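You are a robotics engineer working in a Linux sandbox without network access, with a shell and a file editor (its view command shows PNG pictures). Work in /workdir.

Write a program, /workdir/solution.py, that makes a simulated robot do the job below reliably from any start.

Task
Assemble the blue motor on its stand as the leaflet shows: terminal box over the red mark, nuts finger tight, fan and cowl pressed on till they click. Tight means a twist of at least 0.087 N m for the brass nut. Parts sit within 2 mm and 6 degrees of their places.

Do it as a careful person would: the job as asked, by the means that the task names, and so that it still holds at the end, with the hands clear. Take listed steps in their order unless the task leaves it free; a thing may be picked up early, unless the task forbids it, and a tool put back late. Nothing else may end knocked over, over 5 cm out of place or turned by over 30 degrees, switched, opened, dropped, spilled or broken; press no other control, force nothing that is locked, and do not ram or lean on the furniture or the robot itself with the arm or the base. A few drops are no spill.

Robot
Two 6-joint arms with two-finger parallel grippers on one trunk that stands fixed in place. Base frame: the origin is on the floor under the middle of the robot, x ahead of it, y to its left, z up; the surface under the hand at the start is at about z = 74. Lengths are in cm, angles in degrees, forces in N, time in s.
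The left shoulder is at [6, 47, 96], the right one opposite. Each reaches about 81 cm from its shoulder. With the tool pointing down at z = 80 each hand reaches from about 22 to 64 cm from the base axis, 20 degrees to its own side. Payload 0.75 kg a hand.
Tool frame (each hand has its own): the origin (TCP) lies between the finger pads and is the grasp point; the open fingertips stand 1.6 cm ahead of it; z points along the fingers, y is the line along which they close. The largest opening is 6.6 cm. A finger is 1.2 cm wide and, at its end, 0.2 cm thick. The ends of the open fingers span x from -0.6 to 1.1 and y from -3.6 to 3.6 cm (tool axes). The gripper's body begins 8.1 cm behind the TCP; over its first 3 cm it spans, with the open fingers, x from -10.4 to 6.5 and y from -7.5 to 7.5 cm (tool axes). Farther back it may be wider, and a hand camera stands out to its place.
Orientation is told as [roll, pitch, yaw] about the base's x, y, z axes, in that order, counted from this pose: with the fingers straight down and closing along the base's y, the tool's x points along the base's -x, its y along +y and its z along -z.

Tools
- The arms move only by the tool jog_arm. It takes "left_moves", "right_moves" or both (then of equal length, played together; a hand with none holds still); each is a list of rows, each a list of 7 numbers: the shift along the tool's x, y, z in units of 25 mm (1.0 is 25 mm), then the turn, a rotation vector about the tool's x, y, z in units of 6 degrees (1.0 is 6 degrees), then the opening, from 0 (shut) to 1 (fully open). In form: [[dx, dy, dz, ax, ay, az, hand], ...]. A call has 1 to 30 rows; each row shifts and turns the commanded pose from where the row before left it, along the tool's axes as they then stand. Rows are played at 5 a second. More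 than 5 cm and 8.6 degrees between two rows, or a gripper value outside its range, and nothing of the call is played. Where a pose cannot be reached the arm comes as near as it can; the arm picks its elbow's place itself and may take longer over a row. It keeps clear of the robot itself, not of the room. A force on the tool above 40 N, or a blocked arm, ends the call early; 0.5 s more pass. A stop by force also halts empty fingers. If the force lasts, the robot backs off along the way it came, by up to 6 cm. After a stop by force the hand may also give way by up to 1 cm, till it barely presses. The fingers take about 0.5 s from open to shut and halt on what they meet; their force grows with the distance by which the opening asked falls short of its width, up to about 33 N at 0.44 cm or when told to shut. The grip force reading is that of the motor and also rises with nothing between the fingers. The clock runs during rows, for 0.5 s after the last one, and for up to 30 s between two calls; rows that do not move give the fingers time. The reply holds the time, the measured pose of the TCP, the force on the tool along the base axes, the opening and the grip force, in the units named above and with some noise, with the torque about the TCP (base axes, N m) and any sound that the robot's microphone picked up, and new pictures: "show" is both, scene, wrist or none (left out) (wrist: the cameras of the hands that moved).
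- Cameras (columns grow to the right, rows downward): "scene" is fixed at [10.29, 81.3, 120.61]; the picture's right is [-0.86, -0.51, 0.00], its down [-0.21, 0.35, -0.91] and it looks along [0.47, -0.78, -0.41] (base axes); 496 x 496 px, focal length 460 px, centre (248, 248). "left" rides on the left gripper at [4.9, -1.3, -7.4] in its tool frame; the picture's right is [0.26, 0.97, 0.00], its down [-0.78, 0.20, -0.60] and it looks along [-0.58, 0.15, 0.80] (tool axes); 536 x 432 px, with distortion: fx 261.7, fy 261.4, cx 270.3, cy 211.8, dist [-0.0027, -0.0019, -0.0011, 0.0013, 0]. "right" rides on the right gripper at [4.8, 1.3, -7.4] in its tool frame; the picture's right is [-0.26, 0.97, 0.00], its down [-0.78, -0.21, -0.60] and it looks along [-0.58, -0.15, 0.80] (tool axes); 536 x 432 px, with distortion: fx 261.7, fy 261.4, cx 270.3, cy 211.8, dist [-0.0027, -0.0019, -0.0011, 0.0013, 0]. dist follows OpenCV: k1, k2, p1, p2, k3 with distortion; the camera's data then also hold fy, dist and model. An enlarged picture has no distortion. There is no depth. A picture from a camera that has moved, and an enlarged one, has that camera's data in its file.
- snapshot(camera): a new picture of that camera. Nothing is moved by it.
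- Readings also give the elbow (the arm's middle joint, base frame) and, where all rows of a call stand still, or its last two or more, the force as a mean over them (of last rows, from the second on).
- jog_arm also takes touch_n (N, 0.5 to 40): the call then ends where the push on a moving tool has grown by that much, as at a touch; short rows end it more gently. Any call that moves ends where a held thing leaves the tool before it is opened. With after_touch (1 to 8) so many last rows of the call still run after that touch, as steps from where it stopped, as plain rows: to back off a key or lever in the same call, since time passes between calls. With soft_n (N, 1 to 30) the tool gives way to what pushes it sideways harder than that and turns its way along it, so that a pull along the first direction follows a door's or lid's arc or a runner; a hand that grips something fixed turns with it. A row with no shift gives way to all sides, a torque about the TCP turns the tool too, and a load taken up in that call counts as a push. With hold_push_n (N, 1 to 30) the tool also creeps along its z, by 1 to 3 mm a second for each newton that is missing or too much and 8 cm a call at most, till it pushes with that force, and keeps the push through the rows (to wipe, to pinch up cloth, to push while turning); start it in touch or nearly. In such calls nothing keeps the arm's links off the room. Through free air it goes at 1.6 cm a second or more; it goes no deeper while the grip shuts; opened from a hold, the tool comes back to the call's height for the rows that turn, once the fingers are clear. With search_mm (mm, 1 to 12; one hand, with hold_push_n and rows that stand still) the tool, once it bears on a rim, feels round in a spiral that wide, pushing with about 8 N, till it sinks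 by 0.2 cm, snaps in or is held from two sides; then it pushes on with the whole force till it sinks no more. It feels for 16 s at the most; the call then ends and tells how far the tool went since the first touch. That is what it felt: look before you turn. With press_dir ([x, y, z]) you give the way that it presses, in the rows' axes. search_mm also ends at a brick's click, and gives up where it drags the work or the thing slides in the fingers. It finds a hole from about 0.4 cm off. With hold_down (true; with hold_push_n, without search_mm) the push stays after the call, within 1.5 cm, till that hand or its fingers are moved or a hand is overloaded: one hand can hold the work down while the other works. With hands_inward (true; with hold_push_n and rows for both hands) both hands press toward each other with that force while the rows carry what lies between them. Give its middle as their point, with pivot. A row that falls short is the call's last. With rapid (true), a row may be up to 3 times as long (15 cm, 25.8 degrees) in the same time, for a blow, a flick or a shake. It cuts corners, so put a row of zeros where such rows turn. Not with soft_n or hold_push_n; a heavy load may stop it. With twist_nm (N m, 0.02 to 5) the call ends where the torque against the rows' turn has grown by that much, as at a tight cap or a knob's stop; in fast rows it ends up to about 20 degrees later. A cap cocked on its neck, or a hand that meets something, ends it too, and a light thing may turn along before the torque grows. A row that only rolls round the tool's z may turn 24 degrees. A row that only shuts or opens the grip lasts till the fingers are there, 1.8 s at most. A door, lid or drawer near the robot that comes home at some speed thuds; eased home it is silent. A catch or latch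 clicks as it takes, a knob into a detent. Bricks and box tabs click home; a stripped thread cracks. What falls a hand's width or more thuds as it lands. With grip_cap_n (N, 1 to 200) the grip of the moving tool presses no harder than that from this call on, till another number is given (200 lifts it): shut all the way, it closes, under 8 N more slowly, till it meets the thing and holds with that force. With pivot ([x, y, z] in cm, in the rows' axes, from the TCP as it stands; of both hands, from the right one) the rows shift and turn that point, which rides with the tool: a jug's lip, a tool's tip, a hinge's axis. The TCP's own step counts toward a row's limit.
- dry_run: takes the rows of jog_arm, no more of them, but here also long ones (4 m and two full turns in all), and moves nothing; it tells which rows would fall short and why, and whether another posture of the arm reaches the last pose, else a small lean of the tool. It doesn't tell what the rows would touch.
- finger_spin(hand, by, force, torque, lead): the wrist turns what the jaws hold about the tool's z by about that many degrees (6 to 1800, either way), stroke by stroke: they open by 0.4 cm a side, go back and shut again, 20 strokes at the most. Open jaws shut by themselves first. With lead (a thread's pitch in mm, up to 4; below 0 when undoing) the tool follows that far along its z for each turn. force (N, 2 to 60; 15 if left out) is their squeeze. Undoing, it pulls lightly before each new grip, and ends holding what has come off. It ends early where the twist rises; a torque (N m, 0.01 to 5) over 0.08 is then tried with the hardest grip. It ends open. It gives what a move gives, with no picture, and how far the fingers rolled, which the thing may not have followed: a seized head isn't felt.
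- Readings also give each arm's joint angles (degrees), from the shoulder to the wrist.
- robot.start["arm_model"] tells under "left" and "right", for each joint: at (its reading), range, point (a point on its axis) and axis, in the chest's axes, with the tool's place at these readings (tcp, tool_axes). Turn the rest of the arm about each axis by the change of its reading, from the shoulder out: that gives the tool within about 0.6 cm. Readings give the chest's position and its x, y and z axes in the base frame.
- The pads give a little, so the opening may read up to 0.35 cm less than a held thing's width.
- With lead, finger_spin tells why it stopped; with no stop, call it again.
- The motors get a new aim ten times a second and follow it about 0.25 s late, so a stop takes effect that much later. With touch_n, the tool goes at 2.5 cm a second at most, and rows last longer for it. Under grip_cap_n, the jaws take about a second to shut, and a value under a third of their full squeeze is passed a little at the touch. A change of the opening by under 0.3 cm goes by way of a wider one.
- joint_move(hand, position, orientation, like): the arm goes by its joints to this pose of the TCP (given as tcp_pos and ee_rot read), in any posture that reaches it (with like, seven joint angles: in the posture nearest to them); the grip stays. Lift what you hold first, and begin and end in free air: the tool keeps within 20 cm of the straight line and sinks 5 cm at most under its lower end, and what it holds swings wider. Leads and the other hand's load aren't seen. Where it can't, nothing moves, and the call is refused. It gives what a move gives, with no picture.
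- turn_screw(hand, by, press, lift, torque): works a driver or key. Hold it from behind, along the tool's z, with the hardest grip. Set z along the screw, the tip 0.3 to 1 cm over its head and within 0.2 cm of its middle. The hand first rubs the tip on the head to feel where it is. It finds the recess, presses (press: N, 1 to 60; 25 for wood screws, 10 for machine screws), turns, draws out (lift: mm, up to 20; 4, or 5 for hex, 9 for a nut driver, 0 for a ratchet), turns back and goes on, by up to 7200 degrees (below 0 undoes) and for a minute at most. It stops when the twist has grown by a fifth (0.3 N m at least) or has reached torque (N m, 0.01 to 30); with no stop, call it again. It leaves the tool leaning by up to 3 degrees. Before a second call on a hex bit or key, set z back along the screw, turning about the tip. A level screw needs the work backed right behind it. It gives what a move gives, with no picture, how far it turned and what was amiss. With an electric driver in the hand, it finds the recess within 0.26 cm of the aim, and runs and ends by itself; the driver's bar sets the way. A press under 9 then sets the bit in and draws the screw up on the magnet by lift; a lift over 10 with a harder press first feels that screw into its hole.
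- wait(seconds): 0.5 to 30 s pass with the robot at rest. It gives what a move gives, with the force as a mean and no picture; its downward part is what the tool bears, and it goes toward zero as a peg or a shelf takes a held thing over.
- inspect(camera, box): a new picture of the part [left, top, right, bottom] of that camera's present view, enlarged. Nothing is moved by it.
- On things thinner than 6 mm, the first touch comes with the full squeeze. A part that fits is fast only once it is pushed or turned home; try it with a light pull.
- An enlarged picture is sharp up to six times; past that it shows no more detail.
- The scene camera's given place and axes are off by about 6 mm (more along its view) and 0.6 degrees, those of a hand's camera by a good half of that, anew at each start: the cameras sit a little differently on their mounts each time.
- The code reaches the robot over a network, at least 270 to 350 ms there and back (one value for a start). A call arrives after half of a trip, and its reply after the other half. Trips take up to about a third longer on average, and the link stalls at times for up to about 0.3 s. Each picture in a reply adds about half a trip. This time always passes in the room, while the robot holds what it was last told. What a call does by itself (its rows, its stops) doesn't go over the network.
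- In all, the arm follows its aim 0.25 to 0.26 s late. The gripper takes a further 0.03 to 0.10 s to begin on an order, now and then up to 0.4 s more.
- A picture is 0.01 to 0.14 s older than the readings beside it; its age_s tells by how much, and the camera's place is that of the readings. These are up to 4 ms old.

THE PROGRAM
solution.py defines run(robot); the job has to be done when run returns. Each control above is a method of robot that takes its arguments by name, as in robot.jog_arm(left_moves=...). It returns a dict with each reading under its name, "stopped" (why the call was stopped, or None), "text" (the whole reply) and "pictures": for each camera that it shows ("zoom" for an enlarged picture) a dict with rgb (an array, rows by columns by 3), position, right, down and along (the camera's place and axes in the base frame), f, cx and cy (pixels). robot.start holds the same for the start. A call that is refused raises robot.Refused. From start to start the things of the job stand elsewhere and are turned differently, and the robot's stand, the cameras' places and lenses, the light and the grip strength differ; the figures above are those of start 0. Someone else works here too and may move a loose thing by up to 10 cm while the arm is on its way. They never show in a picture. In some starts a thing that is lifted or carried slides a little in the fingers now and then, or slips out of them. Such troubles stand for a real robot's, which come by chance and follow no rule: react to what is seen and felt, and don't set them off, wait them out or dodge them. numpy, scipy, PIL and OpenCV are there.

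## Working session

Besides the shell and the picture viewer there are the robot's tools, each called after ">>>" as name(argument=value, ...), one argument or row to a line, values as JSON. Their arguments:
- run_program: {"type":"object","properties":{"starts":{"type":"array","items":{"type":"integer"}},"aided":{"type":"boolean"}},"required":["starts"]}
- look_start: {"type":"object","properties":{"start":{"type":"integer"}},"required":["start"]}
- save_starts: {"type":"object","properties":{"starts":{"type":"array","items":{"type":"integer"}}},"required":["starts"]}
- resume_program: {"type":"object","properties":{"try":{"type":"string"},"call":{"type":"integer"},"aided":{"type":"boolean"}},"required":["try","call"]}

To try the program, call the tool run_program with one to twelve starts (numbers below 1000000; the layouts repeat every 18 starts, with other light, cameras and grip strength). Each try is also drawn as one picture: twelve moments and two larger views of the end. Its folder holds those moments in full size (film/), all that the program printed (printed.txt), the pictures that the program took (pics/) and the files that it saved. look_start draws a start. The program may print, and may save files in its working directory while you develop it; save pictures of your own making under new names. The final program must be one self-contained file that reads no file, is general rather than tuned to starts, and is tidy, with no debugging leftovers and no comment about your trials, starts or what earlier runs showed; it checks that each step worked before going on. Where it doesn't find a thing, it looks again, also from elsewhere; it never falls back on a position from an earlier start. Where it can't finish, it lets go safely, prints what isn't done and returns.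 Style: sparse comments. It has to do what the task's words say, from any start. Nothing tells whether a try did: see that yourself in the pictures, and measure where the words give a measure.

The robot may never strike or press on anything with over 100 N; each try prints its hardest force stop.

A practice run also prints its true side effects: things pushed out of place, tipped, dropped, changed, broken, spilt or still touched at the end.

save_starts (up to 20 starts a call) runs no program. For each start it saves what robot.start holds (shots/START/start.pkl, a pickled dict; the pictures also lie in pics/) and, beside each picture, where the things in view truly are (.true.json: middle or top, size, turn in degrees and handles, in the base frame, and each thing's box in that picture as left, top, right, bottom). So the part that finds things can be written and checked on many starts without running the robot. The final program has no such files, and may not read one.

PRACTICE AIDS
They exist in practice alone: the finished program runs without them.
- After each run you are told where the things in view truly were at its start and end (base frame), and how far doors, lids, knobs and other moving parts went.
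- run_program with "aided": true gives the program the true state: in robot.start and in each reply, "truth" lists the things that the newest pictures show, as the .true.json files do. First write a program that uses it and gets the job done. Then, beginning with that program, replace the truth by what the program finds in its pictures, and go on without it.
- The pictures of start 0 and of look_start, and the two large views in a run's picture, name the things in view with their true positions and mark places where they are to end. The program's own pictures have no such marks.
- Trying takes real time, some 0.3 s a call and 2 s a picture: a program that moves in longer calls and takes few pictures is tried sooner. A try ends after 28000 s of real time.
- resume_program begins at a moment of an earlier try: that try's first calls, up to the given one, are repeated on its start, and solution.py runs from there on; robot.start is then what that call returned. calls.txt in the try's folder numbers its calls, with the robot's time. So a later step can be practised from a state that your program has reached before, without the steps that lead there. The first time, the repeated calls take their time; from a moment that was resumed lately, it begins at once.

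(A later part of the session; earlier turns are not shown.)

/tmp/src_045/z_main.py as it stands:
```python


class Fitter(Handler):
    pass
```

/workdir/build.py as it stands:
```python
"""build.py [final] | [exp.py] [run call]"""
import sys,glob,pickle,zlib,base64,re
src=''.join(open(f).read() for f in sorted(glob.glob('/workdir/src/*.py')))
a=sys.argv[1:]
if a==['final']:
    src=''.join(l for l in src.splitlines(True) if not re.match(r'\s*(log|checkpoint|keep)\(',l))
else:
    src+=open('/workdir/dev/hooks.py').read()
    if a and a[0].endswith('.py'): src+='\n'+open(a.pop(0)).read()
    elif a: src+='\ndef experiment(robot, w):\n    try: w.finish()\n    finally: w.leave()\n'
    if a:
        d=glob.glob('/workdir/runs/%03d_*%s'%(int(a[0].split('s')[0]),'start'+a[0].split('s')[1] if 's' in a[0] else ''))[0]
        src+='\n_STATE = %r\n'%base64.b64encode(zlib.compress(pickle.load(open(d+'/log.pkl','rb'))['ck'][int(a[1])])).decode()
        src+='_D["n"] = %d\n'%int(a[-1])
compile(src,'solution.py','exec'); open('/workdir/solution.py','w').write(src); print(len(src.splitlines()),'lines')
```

View /workdir/start0/pics/000_scene.png

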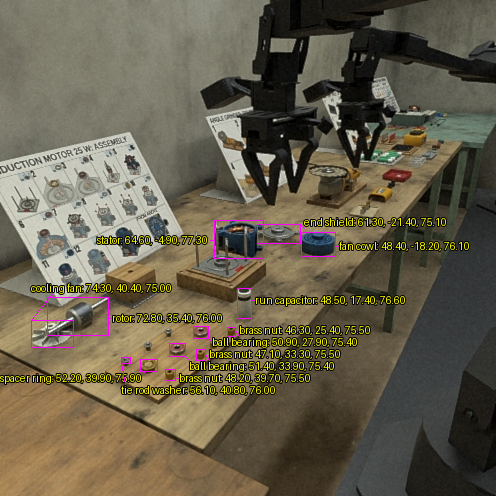

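```bash
cd /workdir && python build.py && wc -l solution.py src/*.py && cat src/h_plan.py
```

```text
2160 lines
  2160 solution.py
   221 src/a_geom.py
   173 src/b_parts.py
   147 src/c_vision.py
   279 src/d_arm.py
   208 src/e_world.py
    85 src/f_move.py
   186 src/g_survey.py
   315 src/h_plan.py
   265 src/i_pick.py
   172 src/z_main.py
  4211 total


# ---------------------------------------------------------------- choosing a grasp

ALL_ROUND = range(0, 360, 15)
LEANS = (0, 4, 8, 12, 16, 20, 25, 30, 35, 40, 45)


class Grip:
    """A place to pinch a part: its middle, its width, how low the fingertips may go, and how far they open round it."""

    def __init__(self, point, width, floor, depth=0.25, yaws=ALL_ROUND, leans=LEANS, tilt=(0, 0, 0), ahead=0.0,
                 slack=0.9, loose=0.6, cost=0.0, force=200):
        self.point, self.cost, self.force = np.array(point, float), cost, force
        self.width, self.gap, self.loose = width, width + slack, width + loose
        grasps = []
        for lean, yaw in ((lean, yaw) for lean in leans for yaw in yaws):
            R = rot(tilt) @ attitude(yaw, lean)
            pad = np.array([0.3 + (0.3 * (depth < 0.5) + ahead) * math.sin(math.radians(lean)), 0, 1.58 - depth])
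            T = frame(self.point - R @ pad, R)
            short = floor - carry(T, FINGER_POINTS[:6])[:, 2].min()
            grasps.append(shifted(T, UP * (short if ahead else max(0, short))))
        self.grasps = np.array(grasps)


def stator_grip(side, outer, floor, roll, leans, cost=0.0):
    """One finger goes into the bore, the other outside; the hand rolls outward so that the stator cannot tip."""
    floor -= 0.0087 * roll * (outer - 2.1)
    return Grip(rot_z(side) @ [outer / 2 + 0.95, 0, floor + 0.25], outer - 1.95, floor, 0.25, (side + 90, side - 90), leans,
                rot_z(side) @ [0, roll, 0], ahead=0.9, slack=1.2, loose=0.9, cost=cost)


GRIPS = {SPACER: [Grip((0, 0, 0.25), 2.5, 0.05, 0.15, loose=1.5)],
         BEARING: [Grip((0, 0, 0.62), 2.6, 0.37, 0.22, loose=1.4)],
         ROTOR: [Grip((0, 0, 11.05), 1.0, 10.1, 0.9, slack=1.6),
                 Grip((0, 0, 9.25), 1.4, 8.65, 0.5, leans=range(30, 70, 5), slack=2, cost=0.5),
                 Grip((0, 0, 7.3), 4.0, 6.0, 0.6, leans=range(50, 70, 5), slack=1.4, cost=3)],
         STATOR: [stator_grip(0, 6.1, 4.2, 8, (18, 24, 30, 36)), stator_grip(0, 6.1, 4.2, 8, (42,), 1.0)],
         SHIELD: [Grip((0, 0, 1.5), 3.6, 1.0, 0.45)],
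         WASHER: [Grip((0, 0, 0.1), 1.36, -0.45, force=7),
                  Grip((0, 0, 0.1), 1.36, 0, 0.1, leans=LEANS[:8], ahead=0.6, cost=2, force=7)],
         NUT: [Grip((0, 0, 0.7), 1.2, 0.25, 0.4, range(30, 360, 60)),
               Grip((0, 0, 0.6), 1.39, 0.1, 0.25, range(0, 360, 60), range(40, 65, 5), cost=3)],
         FAN: [Grip((0, 0, 1.7), 1.8, 1.3, 0.35)],
         COWL: [Grip((0, 0, 3.65), 3.0, 3.25, 0.35)],
         CAPACITOR: [Grip((0, 0, 4.7), 2.5, 4.1, 0.5), Grip((0, 0, 4.3), 2.5, 3.5, 0.5, leans=range(45, 70, 5), cost=1)]}
SLIDING_GRIPS = [*GRIPS[STATOR], stator_grip(0, 6.1, 3.7, 3, (0,)), stator_grip(90, 4.6, 2.8, 2, (0,), 0.7),
                 *[stator_grip(side, 4.1, 4.1, 5, (0, 24, 42), 1.5) for side in (165, 195, 255, 285)]]


def upright_cylinders(kind, T):
    """Cylinders that cover a part at T."""
    rows = []
    for x, y, radius, z0, z1 in kind.bulk:
        if abs(T[2, 2]) > 0.95:
            a, b = carry(T, [(x, y, z0), (x, y, z1)])
            rows.append((*(a + b)[:2] / 2, radius, min(a[2], b[2]), max(a[2], b[2])))
        else:
            for c in carry(T, [(x, y, z) for z in np.linspace(z0, z1, int((z1 - z0) / radius) + 3)[1:-1]]):
                rows.append((*c[:2], radius, c[2] - radius, c[2] + radius))
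    return np.array(rows)


def finger_points(gap):
    one = FINGER_POINTS + [0, gap / 2, 0]
    return np.r_[one, one * [1, -1, 1]]


def distance_to_body(T, points):
    """How near the gripper's body at T, or at each of a stack of poses, comes to the points."""
    local = ((points - T[..., None, :3, 3]) @ T[..., :3, :3])[..., None, :]
    out = np.maximum(np.maximum(BODY[:, 0] - local, local - BODY[:, 1]), 0)
    return np.linalg.norm(out, axis=-1).min((-1, -2), initial=9)


class Room:
    """What stands near a spot."""

    def __init__(self, world, spot, without):
        things = [t for t in [world.stand] + world.things if t is not without and t.anchor not in world.hands]
        solids = np.concatenate([upright_cylinders(t.kind, world.pose(t)) for t in things] +
                                [np.array(world.trays + [(0, 0, 500, 0, BENCH)]) - [0, 0, 0, 0, 0.3]])
        cloud = np.concatenate([carry(world.pose(t), t.kind.cloud) for t in things])
        self.solids = solids[np.hypot(*(solids[:, :2] - spot[:2]).T) - solids[:, 2] < 15]
        self.cloud = cloud[(np.hypot(*(cloud[:, :2] - spot[:2]).T) < 22) & (cloud[:, 2] > BENCH + 2)]

    def round(self, points):
        return distance_to_cylinders(points, self.solids).min()

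    def tightness(self, T, gap):
        """A cost for the hand's being close to things at T; infinite if it meets one."""
        body = min(distance_to_body(T, self.cloud), carry(T, BODY_CORNERS)[:, 2].min() - TRAY_TOP)
        fingers = self.round(carry(T, finger_points(gap))) if body > 0.4 else 0
        return 4 * max(0, 0.6 - fingers) + max(0, 1.5 - body) if fingers > 0.05 else math.inf


def strain(hand, T, rise, weight):
    """A cost for the arm's posture as it comes straight down to T; infinite if it cannot."""
    top, longest, q = shifted(T, UP * rise), longest_stretch(weight), np.abs(hand.inverse(T))
    cost = (np.degrees(np.arccos(np.minimum(-T[..., 2, 2], 1))) / 12 + (q[..., 3] + q[..., 5]) / 70 +
            np.maximum(30 - q[..., 4], 0) / 10 + np.maximum(hand.stretch(top) + 1.8 - longest, 0) / 4)
    return np.where((T[..., 2, 2] < -0.45) & hand.reaches(top, longest) & hand.reaches(T, longest), cost, math.inf)


class Seat:
    """Where a part is to go. It first meets its guides `entry` higher and is let go `drop` higher."""

    def __init__(self, kind, z, entry, drop=0.0, at=(0, 0), anchor='stand', turn=0):
        self.kind, self.point, self.entry, self.drop, self.anchor = kind, np.array([*at, z], float), entry, drop, anchor
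        self.turns = range(turn, turn + 360, kind.period if kind in (STATOR, SHIELD) else 15)

    def let_go(self, grasp):
        """The drop, or more where the fingertips would land on the rim of the bearing's pocket."""
        return max(self.drop, RIM - self.point[2] - carry(grasp, FINGER_POINTS[:6])[:, 2].min())


Plan = namedtuple('Plan', 'cost hand grip grasp seat', defaults=[math.inf] + [None] * 4)


class Planner(Finder):
    """Chooses hands, grasps and places on the bench at which a part changes hands."""

    def seat_pose(self, seat, turn=None, height=0.0):
        return self.anchor(seat.anchor) @ frame(seat.point + UP * height, rot_z(seat.turns[0] if turn is None else turn))

    def best_turn(self, hand, seat, grasp, gap, room):
        """The cost of setting a part into its seat when it is held like this, and its turn there."""
        poses = np.array([self.seat_pose(seat, turn, seat.let_go(grasp) + 0.3) for turn in seat.turns]) @ grasp
        costs = strain(hand, poses, seat.entry - seat.drop + 1.5, seat.kind.weight)
        best = (math.inf, seat.turns[np.argmin(hand.stretch(poses) + np.abs(hand.inverse(poses)[:, 5]) / 60)])
        for i in np.argsort(costs):
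            if costs[i] < best[0]:
                sight = carry(poses[i], np.linspace(TIP, hand.eye()[:3, 3], 12)[2:])
                cost = costs[i] + room.tightness(poses[i], gap) + 2 * (room.round(sight) < 0.3)
                best = (cost, seat.turns[i]) if cost < best[0] else best
        return best

    def grasps(self, kind, pose):
        """The ways to reach a part that lies at pose, the easiest first."""
        found = []
        for hand, grip in ((hand, grip) for hand in self.hands.values() for grip in GRIPS[kind]):
            tools = pose @ grip.grasps
            costs = grip.cost + strain(hand, tools, 2.5, kind.weight)
            costs += (np.maximum(hand.moment(tools, kind.weight) - STRENGTH, 0) / 2) ** 2
            found += [Plan(cost, hand, grip, grasp) for grasp, cost in zip(grip.grasps, costs) if cost < math.inf]
        return sorted(found, key=lambda plan: plan.cost)

    def direct(self, thing, pose, seat, limit=math.inf, grasps=None):
        """The best way to take a thing from pose to a seat in one go."""
        here, there = Room(self, pose[:3, 3], thing), Room(self, self.seat_pose(seat)[:3, 3], thing)
        best, known = Plan(), {}
        for cost, hand, grip, grasp, _ in self.grasps(thing.kind, pose) if grasps is None else grasps:
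            limit = min(limit, best.cost)
            if cost >= limit:
                break
            key = (hand, grip, *grasp[2].round(2), round(heading(grasp[:, 1])) % seat.turns.step)
            if key not in known:
                known[key] = self.best_turn(hand, seat, grasp, grip.loose - 0.2, there)[0]
            cost += known[key]
            if cost < limit:
                cost += here.tightness(pose @ grasp, grip.gap)
                if cost < limit:
                    best = Plan(cost, hand, grip, grasp, seat)
        return best

    def stops(self, thing, avoid=()):
        """Roomy places on the bench that both arms reach, the best first; for each, its seats and their costs."""
        (low, high), kind = self.bench, thing.kind
        grid = np.array([(x, y, BENCH + 0.5) for x in np.arange(low[0] + min(kind.radius, 4) + 1.5, high[0], 1.5)
                         for y in np.arange(max(low[1], -24), min(high[1], 24), 1.5)])
        solids = np.r_[self.solids([self.stand] + [t for t in self.things if t is not thing]),
                       np.reshape([*self.trays, *avoid], (-1, 5))]
        room = distance_to_cylinders(grid, solids).min(1) - kind.bulk[:2, 2].max()
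        far = np.max([np.hypot(*(grid[:, :2] - hand.shoulder[:2]).T) for hand in self.hands.values()], axis=0)
        spots = []
        for i in np.argsort(np.maximum(far - 56, 0) / 4 + np.maximum(5 - room, 0) / 2 + np.maximum(30 - grid[:, 0], 0) / 10):
            if room[i] > 1 and far[i] < 76 and all(norm(grid[i] - spot) > 2.5 for spot in spots):
                spots.append(grid[i])
                seats = [Seat(kind, min(kind.levels), 0.3, 0, grid[i, :2], 'bench', turn)
                         for turn in range(0, kind.period if kind in (STATOR, SHIELD) else 1, 15)]
                clear = [distance_to_cylinders(carry(self.seat_pose(seat), kind.cloud), solids).min() for seat in seats]
                yield [(seat, max(0, 2 - gap)) for seat, gap in zip(seats, clear) if gap > 0.7]

    def plan(self, thing, seat):
        """The next leg of a thing's way to its seat: there, or to a place where it can be gripped anew."""
        pose, kind = self.pose(thing), thing.kind
        grasps = self.grasps(kind, pose)
        best = self.direct(thing, pose, seat, grasps=grasps)
        for n, stops in enumerate(self.stops(thing)):
            if best.cost < kind.relay + 1 or (n > 7 and best.hand):
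                break
            for stop, extra in stops:
                first = self.direct(thing, pose, stop, best.cost - kind.relay - extra, grasps)
                if first.hand:
                    cost = kind.relay + extra + first.cost
                    cost += self.direct(thing, self.seat_pose(stop), seat, best.cost - cost).cost
                    if cost < best.cost:
                        best = first._replace(cost=cost)
        if not best.hand:
            raise Trouble(f'the {kind.name} cannot be reached', 3)
        return best

    def aside(self, thing, path):
        """How a thing is taken out of the stator's path."""
        for stops in self.stops(thing, np.concatenate([upright_cylinders(STATOR, T) for T in path]) + [0, 0, 2.2, -2, 0]):
            plans = [self.direct(thing, self.pose(thing), stop) for stop, _ in stops]
            if any(plan.hand for plan in plans):
                return min(plans, key=lambda plan: plan.cost)
        raise Trouble(f'there is no room for the {thing.kind.name}')

    def nearest_stop(self, hand):
        """A place at which the load can be set down as it is held."""
        for stop, _ in (pair for stops in self.stops(hand.load) for pair in stops):
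            if self.best_turn(hand, stop, inv(hand.load.local), hand.gap, Room(self, stop.point, hand.load))[0] < math.inf:
                return stop
        raise Trouble(f'there is no room for the {hand.load.kind.name}')

    def solids(self, things):
        return np.concatenate([upright_cylinders(t.kind, self.pose(t)) for t in things] + [np.zeros((0, 5))])

    def can_haul(self, hand, thing, grasp, pose, goal):
        """Whether a heavy thing gets from pose to goal, clear of all else, with what the shoulder can lift."""
        load = Thing(thing.kind, hand.name, inv(grasp))
        try:
            up, onward = route(hand, pose @ grasp, goal @ grasp, load)
        except Trouble:
            return False
        poses = np.array(hand.spared([pose @ grasp] + up + onward, load))
        solids = self.solids([self.stand] + [t for t in self.things if t is not thing and t.kind.span > 2])
        clear = [distance_to_cylinders(carry(T @ load.local, thing.kind.cloud), solids).min() for T in poses[:len(up)]]
        lifts = hand.inverse(poses)[:, 1]
        return (min(clear) > min(1.5, clear[0] - 0.1) and hand.reaches(poses, longest_stretch(thing.kind.weight) + 0.6).all()
                and norm(poses[-1] - onward[-1]) < 0.01 and (hand.lifts(poses[-1], load) or lifts.min() < lifts[-1] - 1.5))

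    def sliding_plan(self, thing, seat):
        """How the stator is slid along the bench to where one arm can lift it onto its seat.

        Returns the legs as (plan, poses) and the light things that lie in its way.
        """
        start, (low, _), stand = self.pose(thing), self.bench, self.pose(self.stand)[:3, 3]
        first = np.minimum(np.ceil((low + [5.5, 7] - start[:2, 3]) / 2), 0).astype(int)
        last = np.maximum((stand[:2] + [5, 14] - start[:2, 3]) // 2, 0).astype(int)
        size = (*(last - first + 1), 24)
        cells = np.array([nudged(start, np.r_[2 * (first + (i, j)), 0, 0, 0, 15 * k]) for i, j, k in np.ndindex(size)])
        cells, home, reserve = cells.reshape(*size, 4, 4), (*map(int, -first), 0), np.ones(size)
        reserve[home] = 0

        def clearance(solids):
            return np.min([(np.linalg.norm((cells @ [x, y, 0, 1])[..., None, :2] - solids[:, :2], axis=-1) -
                            solids[:, 2] - radius).min(-1) for x, y, radius, _, _ in thing.kind.bulk], axis=0)

        light = {t: clearance(self.solids([t])) for t in self.things if t.kind in (SHIELD, COWL, CAPACITOR, FAN)}
        fixed = clearance(np.r_[self.solids([self.stand] + [t for t in self.things if t is not thing and t not in light]),
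                                np.reshape(self.trays, (-1, 5))])
        toll = np.where(fixed < min(1, fixed[home]), math.inf, 0.1 + 0.1 * np.maximum(2.5 - fixed, 0))
        for clear in light.values():
            toll += 0.5 * (clear < min(1.2, clear[home])) + 0.05 * np.clip(2.5 - clear, 0, 2)
        tall = np.concatenate([carry(self.pose(t), t.kind.cloud) for t in self.motor()])
        tall = tall[tall[:, 2] > DECK + 3][::5]

        holds, there = [], Room(self, stand, thing)
        for hand, grip in ((hand, grip) for hand in self.hands.values() for grip in SLIDING_GRIPS):
            for grasp in grip.grasps:
                tools = cells @ grasp
                cost = strain(hand, tools, 3, 0.3) + toll
                near = (cost < math.inf) & (np.linalg.norm(tools[..., :2, 3] - stand[:2], axis=-1) < 21)
                cost[near] += np.where(distance_to_body(tools[near], tall) < 1.5, math.inf, 0)
                lift, goal = np.full(size, math.inf), None
                if grip in GRIPS[STATOR]:
                    seating, turn = self.best_turn(hand, seat, grasp, grip.width + 0.2, there)
                    goal = self.seat_pose(seat, turn, seat.entry + 2.3)
                    easy = hand.lifts(tools, Thing(STATOR, hand.name, inv(grasp)), 2 * reserve)
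                    high = hand.inverse(tools)[..., 1] < hand.inverse(goal @ grasp)[1] - 2 - 1.5 * reserve
                    lift = np.where(easy | high, cost + grip.cost + seating + 0.7 * ~easy + np.maximum(4 - fixed, 0) / 4,
                                    math.inf)
                holds.append((Plan(grip.cost, hand, grip, grasp, seat), cost, lift, goal))

        moves = [(i, j, 0, math.hypot(i, j)) for i in (-1, 0, 1) for j in (-1, 0, 1) if i or j] + [(0, 0, 1, 1), (0, 0, -1, 1)]
        queue, came = [(0.0, ('rest', 0, home), None)], {}
        while queue:
            spent, state, before = heapq.heappop(queue)
            if state in came:
                continue
            came[state] = before
            mode, n, cell = state
            if mode == 'lift':
                plan, _, _, goal = holds[n]
                if self.can_haul(plan.hand, thing, plan.grasp, cells[cell], goal):
                    break
                continue
            if mode == 'rest':
                ways = [(extra, (kind, m, cell)) for m, (plan, cost, lift, _) in enumerate(holds)
                        for extra, kind in ((2 + plan.cost + cost[cell] / 2, 'slide'), (lift[cell], 'lift'))]
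            else:
                ways = [(0, ('rest', 0, cell))]
                for i, j, k, length in moves:
                    to = (cell[0] + i, cell[1] + j, (cell[2] + k) % 24)
                    if 0 <= to[0] < size[0] and 0 <= to[1] < size[1]:
                        ways.append((length * (toll[to] + 0.01 * holds[n][1][to]), ('slide', n, to)))
            for extra, after in ways:
                if extra < math.inf and after not in came:
                    heapq.heappush(queue, (spent + float(extra), after, state))
        else:
            raise Trouble('the stator cannot be brought within reach', 3)
        legs, passed = [], []
        while state:
            mode, n, cell = state
            if mode != 'rest':
                passed.insert(0, cell)
            elif passed:
                legs, passed = [(plan, passed)] + legs, []
            plan, state = holds[n][0], came[state]
        in_way = [t for t, clear in light.items()
                  if any(clear[cell] < min(1.2, clear[home]) for _, passed in legs for cell in passed)]
        return [(plan, [cells[cell] for cell in passed]) for plan, passed in legs], in_way
```

```bash
cd /workdir && cat src/z_main.py
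```

```text
# ---------------------------------------------------------------- the job

STEPS = [Seat(SPACER, 0, 0.87, 0.75), Seat(BEARING, 0.4, 0.47, 0.22), Seat(ROTOR, -3.4, 4.6), Seat(STATOR, 0, 8.05, 0.8),
         Seat(BEARING, 6.37, 3.73, 0.1), Seat(SHIELD, 6.38, 2.7),
         *[Seat(WASHER, 7.18, 0.87, 0.3, rod) for rod in RODS], *[Seat(NUT, 7.38, 0.64, 0.3, rod) for rod in RODS],
         Seat(FAN, 8.42, 1.7), Seat(COWL, 7.1, 1.7), Seat(CAPACITOR, 1.5, 2.0, 0, CUP)]


class Fitter(Turner):
    """Puts the parts on in the leaflet's order and checks each."""

    def insert(self, hand, seat):
        """Gets the load onto its guides and down to where it is let go; False if it sticks on the way."""
        thing, clicks, snaps = hand.load, hand.clicks, seat.kind in (FAN, COWL)
        drop = seat.let_go(inv(thing.local))
        if seat.kind in (SPACER, WASHER):
            # A thin ring swings in the fingers when it is pushed; let go right over its guide, it finds its way.
            off = self.off_seat(seat, thing)
            log('down', off, drop)
            return off[2] < seat.entry + 0.4 and norm(off[:2]) < 0.08
        self.let_down(hand, seat, max(drop, seat.entry - 0.3), 5, True)
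        for radius in (0.15, 0.25, 0.35, 0):
            self.let_down(hand, seat, drop or -0.5, 11 if snaps else 6)
            if snaps and hand.clicks > clicks:
                return True
            if self.off_seat(seat, thing)[2] < drop + 0.5:
                self.see_load(hand, self.middle(thing), thing.kind.span + 2)
                log('down', self.off_seat(seat, thing), drop)
                if self.off_seat(seat, thing)[2] < drop + (0.5 if snaps else 0.2):
                    return True
            if radius:
                hand.stir(radius)
        return False

    def put_on(self, hand, seat):
        thing = hand.load
        for _ in range(3):
            turn = self.bring(hand, seat)
            checkpoint(self, 'hover')
            if self.start_nut(hand, seat) if seat.kind is NUT else self.insert(hand, seat):
                self.release(hand, 'stand', frame(seat.point + UP * seat.entry * (seat.kind is NUT), rot_z(turn)))
                return
            hand.rise(seat.entry + 2.3 - self.off_seat(seat, thing)[2])
        raise Trouble(f'the {seat.kind.name} does not go on')

    def sits(self, hand, thing):
        """Whether a part is seen in its seat and, if it is to click, has done so."""
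        view = self.look(hand.name, self.middle(thing), thing.kind.span + 2)
        twin = Thing(thing.kind, 'stand', thing.local, spread(0.05, 0.03, 0.7, 1))
        accept = self.fit(view, [twin] + [t for t in self.motor() if t is not thing])
        log('SITS', thing.kind.name, twin.match, twin.tint, twin.seen)
        if twin.match < (0.66 if thing.kind.span < 2 else 0.42) or twin.tint < 0.4:
            keep(self, view, [twin], 'NOT SEATED')
            return False
        accept()
        return sum(h.clicks for h in self.hands.values()) >= {FAN: 1, COWL: 2}.get(thing.kind, -9)

    def press_home(self, hand, seat):
        """Presses and rubs a part that has not gone home with the fingertips."""
        top, clicks = self.seat_pose(seat, 0, seat.kind.height)[:3, 3], hand.clicks
        snaps = seat.kind in (FAN, COWL)
        hand.set_gap(max(0.6, GRIPS[seat.kind][0].width - 0.8))
        hand.home_in(END, frame(top + UP * 1.3, hand.tool()[:3, :3]) @ frame(-END), 0.12)
        for radius in (0.3, 0.45, 0):
            hand.sink(END, top - UP * 0.4 * snaps, 15 if snaps else 3.5, True)
            if hand.clicks > clicks or carry(hand.tool(), END)[2] < top[2] + 0.1 or not radius:
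                break
            hand.stir(radius)
        hand.rise(2.5)

    def check(self, thing, seat):
        """Makes sure of a part that has been put on. One that has fallen off is taken up again."""
        hand = min(self.hands.values(), key=lambda h: norm(h.tool()[:3, 3] - self.middle(thing)))
        above = hand.tool()
        for presses in range(1 if seat.kind in (ROTOR, STATOR) else 3):
            if presses:
                self.travel(hand, above)
                self.press_home(hand, seat)
            if self.sits(hand, thing):
                return
            self.face(hand, self.middle(thing), 20, 10, 30)
            if self.sits(hand, thing):
                return
        self.lose(thing)
        missing = self.lacking(seat.kind)
        self.seek(seat.kind, self.lost_at[seat.kind])
        if self.lacking(seat.kind) < missing:
            raise Trouble(f'the {seat.kind.name} has fallen off')
        self.things.append(thing)
        self.doubtful.append(seat.kind.name)

    def carry_on(self, thing, seat):
        """Takes a thing one leg further on its way; returns the hand if that now holds it for its seat."""
        if thing.kind is STATOR:
            legs, in_way = self.sliding_plan(thing, seat)
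            plan, path = legs[0]
            log('legs', [(p.hand.name, P[-1][:2, 3], round(heading(P[-1][:, 0]))) for p, P in legs], [t.kind.name for t in in_way])
            if in_way:
                thing, plan = in_way[0], self.aside(in_way[0], [T for _, poses in legs for T in poses])
            elif len(legs) > 1:
                return self.drag(plan.hand, thing, plan.grip, plan.grasp, path)
        else:
            plan = self.plan(thing, seat)
        log('plan', thing.kind.name, plan.cost, plan.hand.name, angle_between(plan.grasp[:3, 2], -UP), plan.seat.point)
        self.take_up(plan.hand, thing, plan.grip, plan.grasp)
        return plan.hand if plan.seat is seat else self.set_down(plan.hand, plan.seat)

    def holder(self, seat, keep_hold):
        """The hand that still holds the part for a seat. Any other load is set down, or noted as lost."""
        for hand in self.hands.values():
            thing = hand.load
            if thing and hand.gap < 0.15:
                hand.load = None
                self.lose(thing)
            elif thing:
                grasp, room = inv(thing.local), Room(self, self.seat_pose(seat)[:3, 3], thing)
                if keep_hold and thing.kind is seat.kind and self.best_turn(hand, seat, grasp, hand.gap, room)[0] < math.inf:
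                    return hand
                self.set_down(hand, self.nearest_stop(hand))
        return None

    def occupant(self, seat):
        return next((t for t in self.motor() if t.kind is seat.kind and norm(t.local[:3, 3] - seat.point) < 1), None)

    def mount(self, seat, keep_hold):
        for _ in range(9):
            thing = self.occupant(seat)
            if thing:
                return self.tighten(thing, seat) if seat.kind is NUT else self.check(thing, seat)
            hand = self.holder(seat, keep_hold) or self.carry_on(self.loose(seat.kind), seat)
            if hand:
                self.put_on(hand, seat)
            checkpoint(self, 'leg')
        raise Trouble(f'the {seat.kind.name} does not get to the stand')

    def finish(self):
        failures = 0
        while self.done < len(STEPS):
            checkpoint(self, f'step {self.done} {STEPS[self.done].kind.name}')
            try:
                self.mount(STEPS[self.done], keep_hold=failures % 2)
                self.done, failures = self.done + 1, 0
            except Trouble as trouble:
                log('TROUBLE', trouble)
                failures += trouble.gravity
                if failures > 9:
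                    raise

    def leave(self):
        with suppress(Trouble):
            self.holder(STEPS[0], keep_hold=False)
        for hand in self.hands.values():
            with suppress(Trouble):
                if hand.load:
                    hand.sink(END, np.r_[hand.tool()[:2, 3], BENCH], 4)
                hand.load = None
                hand.set_gap(hand.gap + 1.5)
                self.park(hand)


def run(robot):
    fitter = Fitter(robot)
    try:
        fitter.find_stand()
        fitter.survey()
        fitter.finish()
        print(f'Not surely in place: {", ".join(fitter.doubtful)}.' if fitter.doubtful else 'The motor is assembled.')
    except Trouble as trouble:
        print(f'Stopped: {trouble}. Not done:', ', '.join(seat.kind.name for seat in STEPS[fitter.done:]))
    fitter.leave()
```

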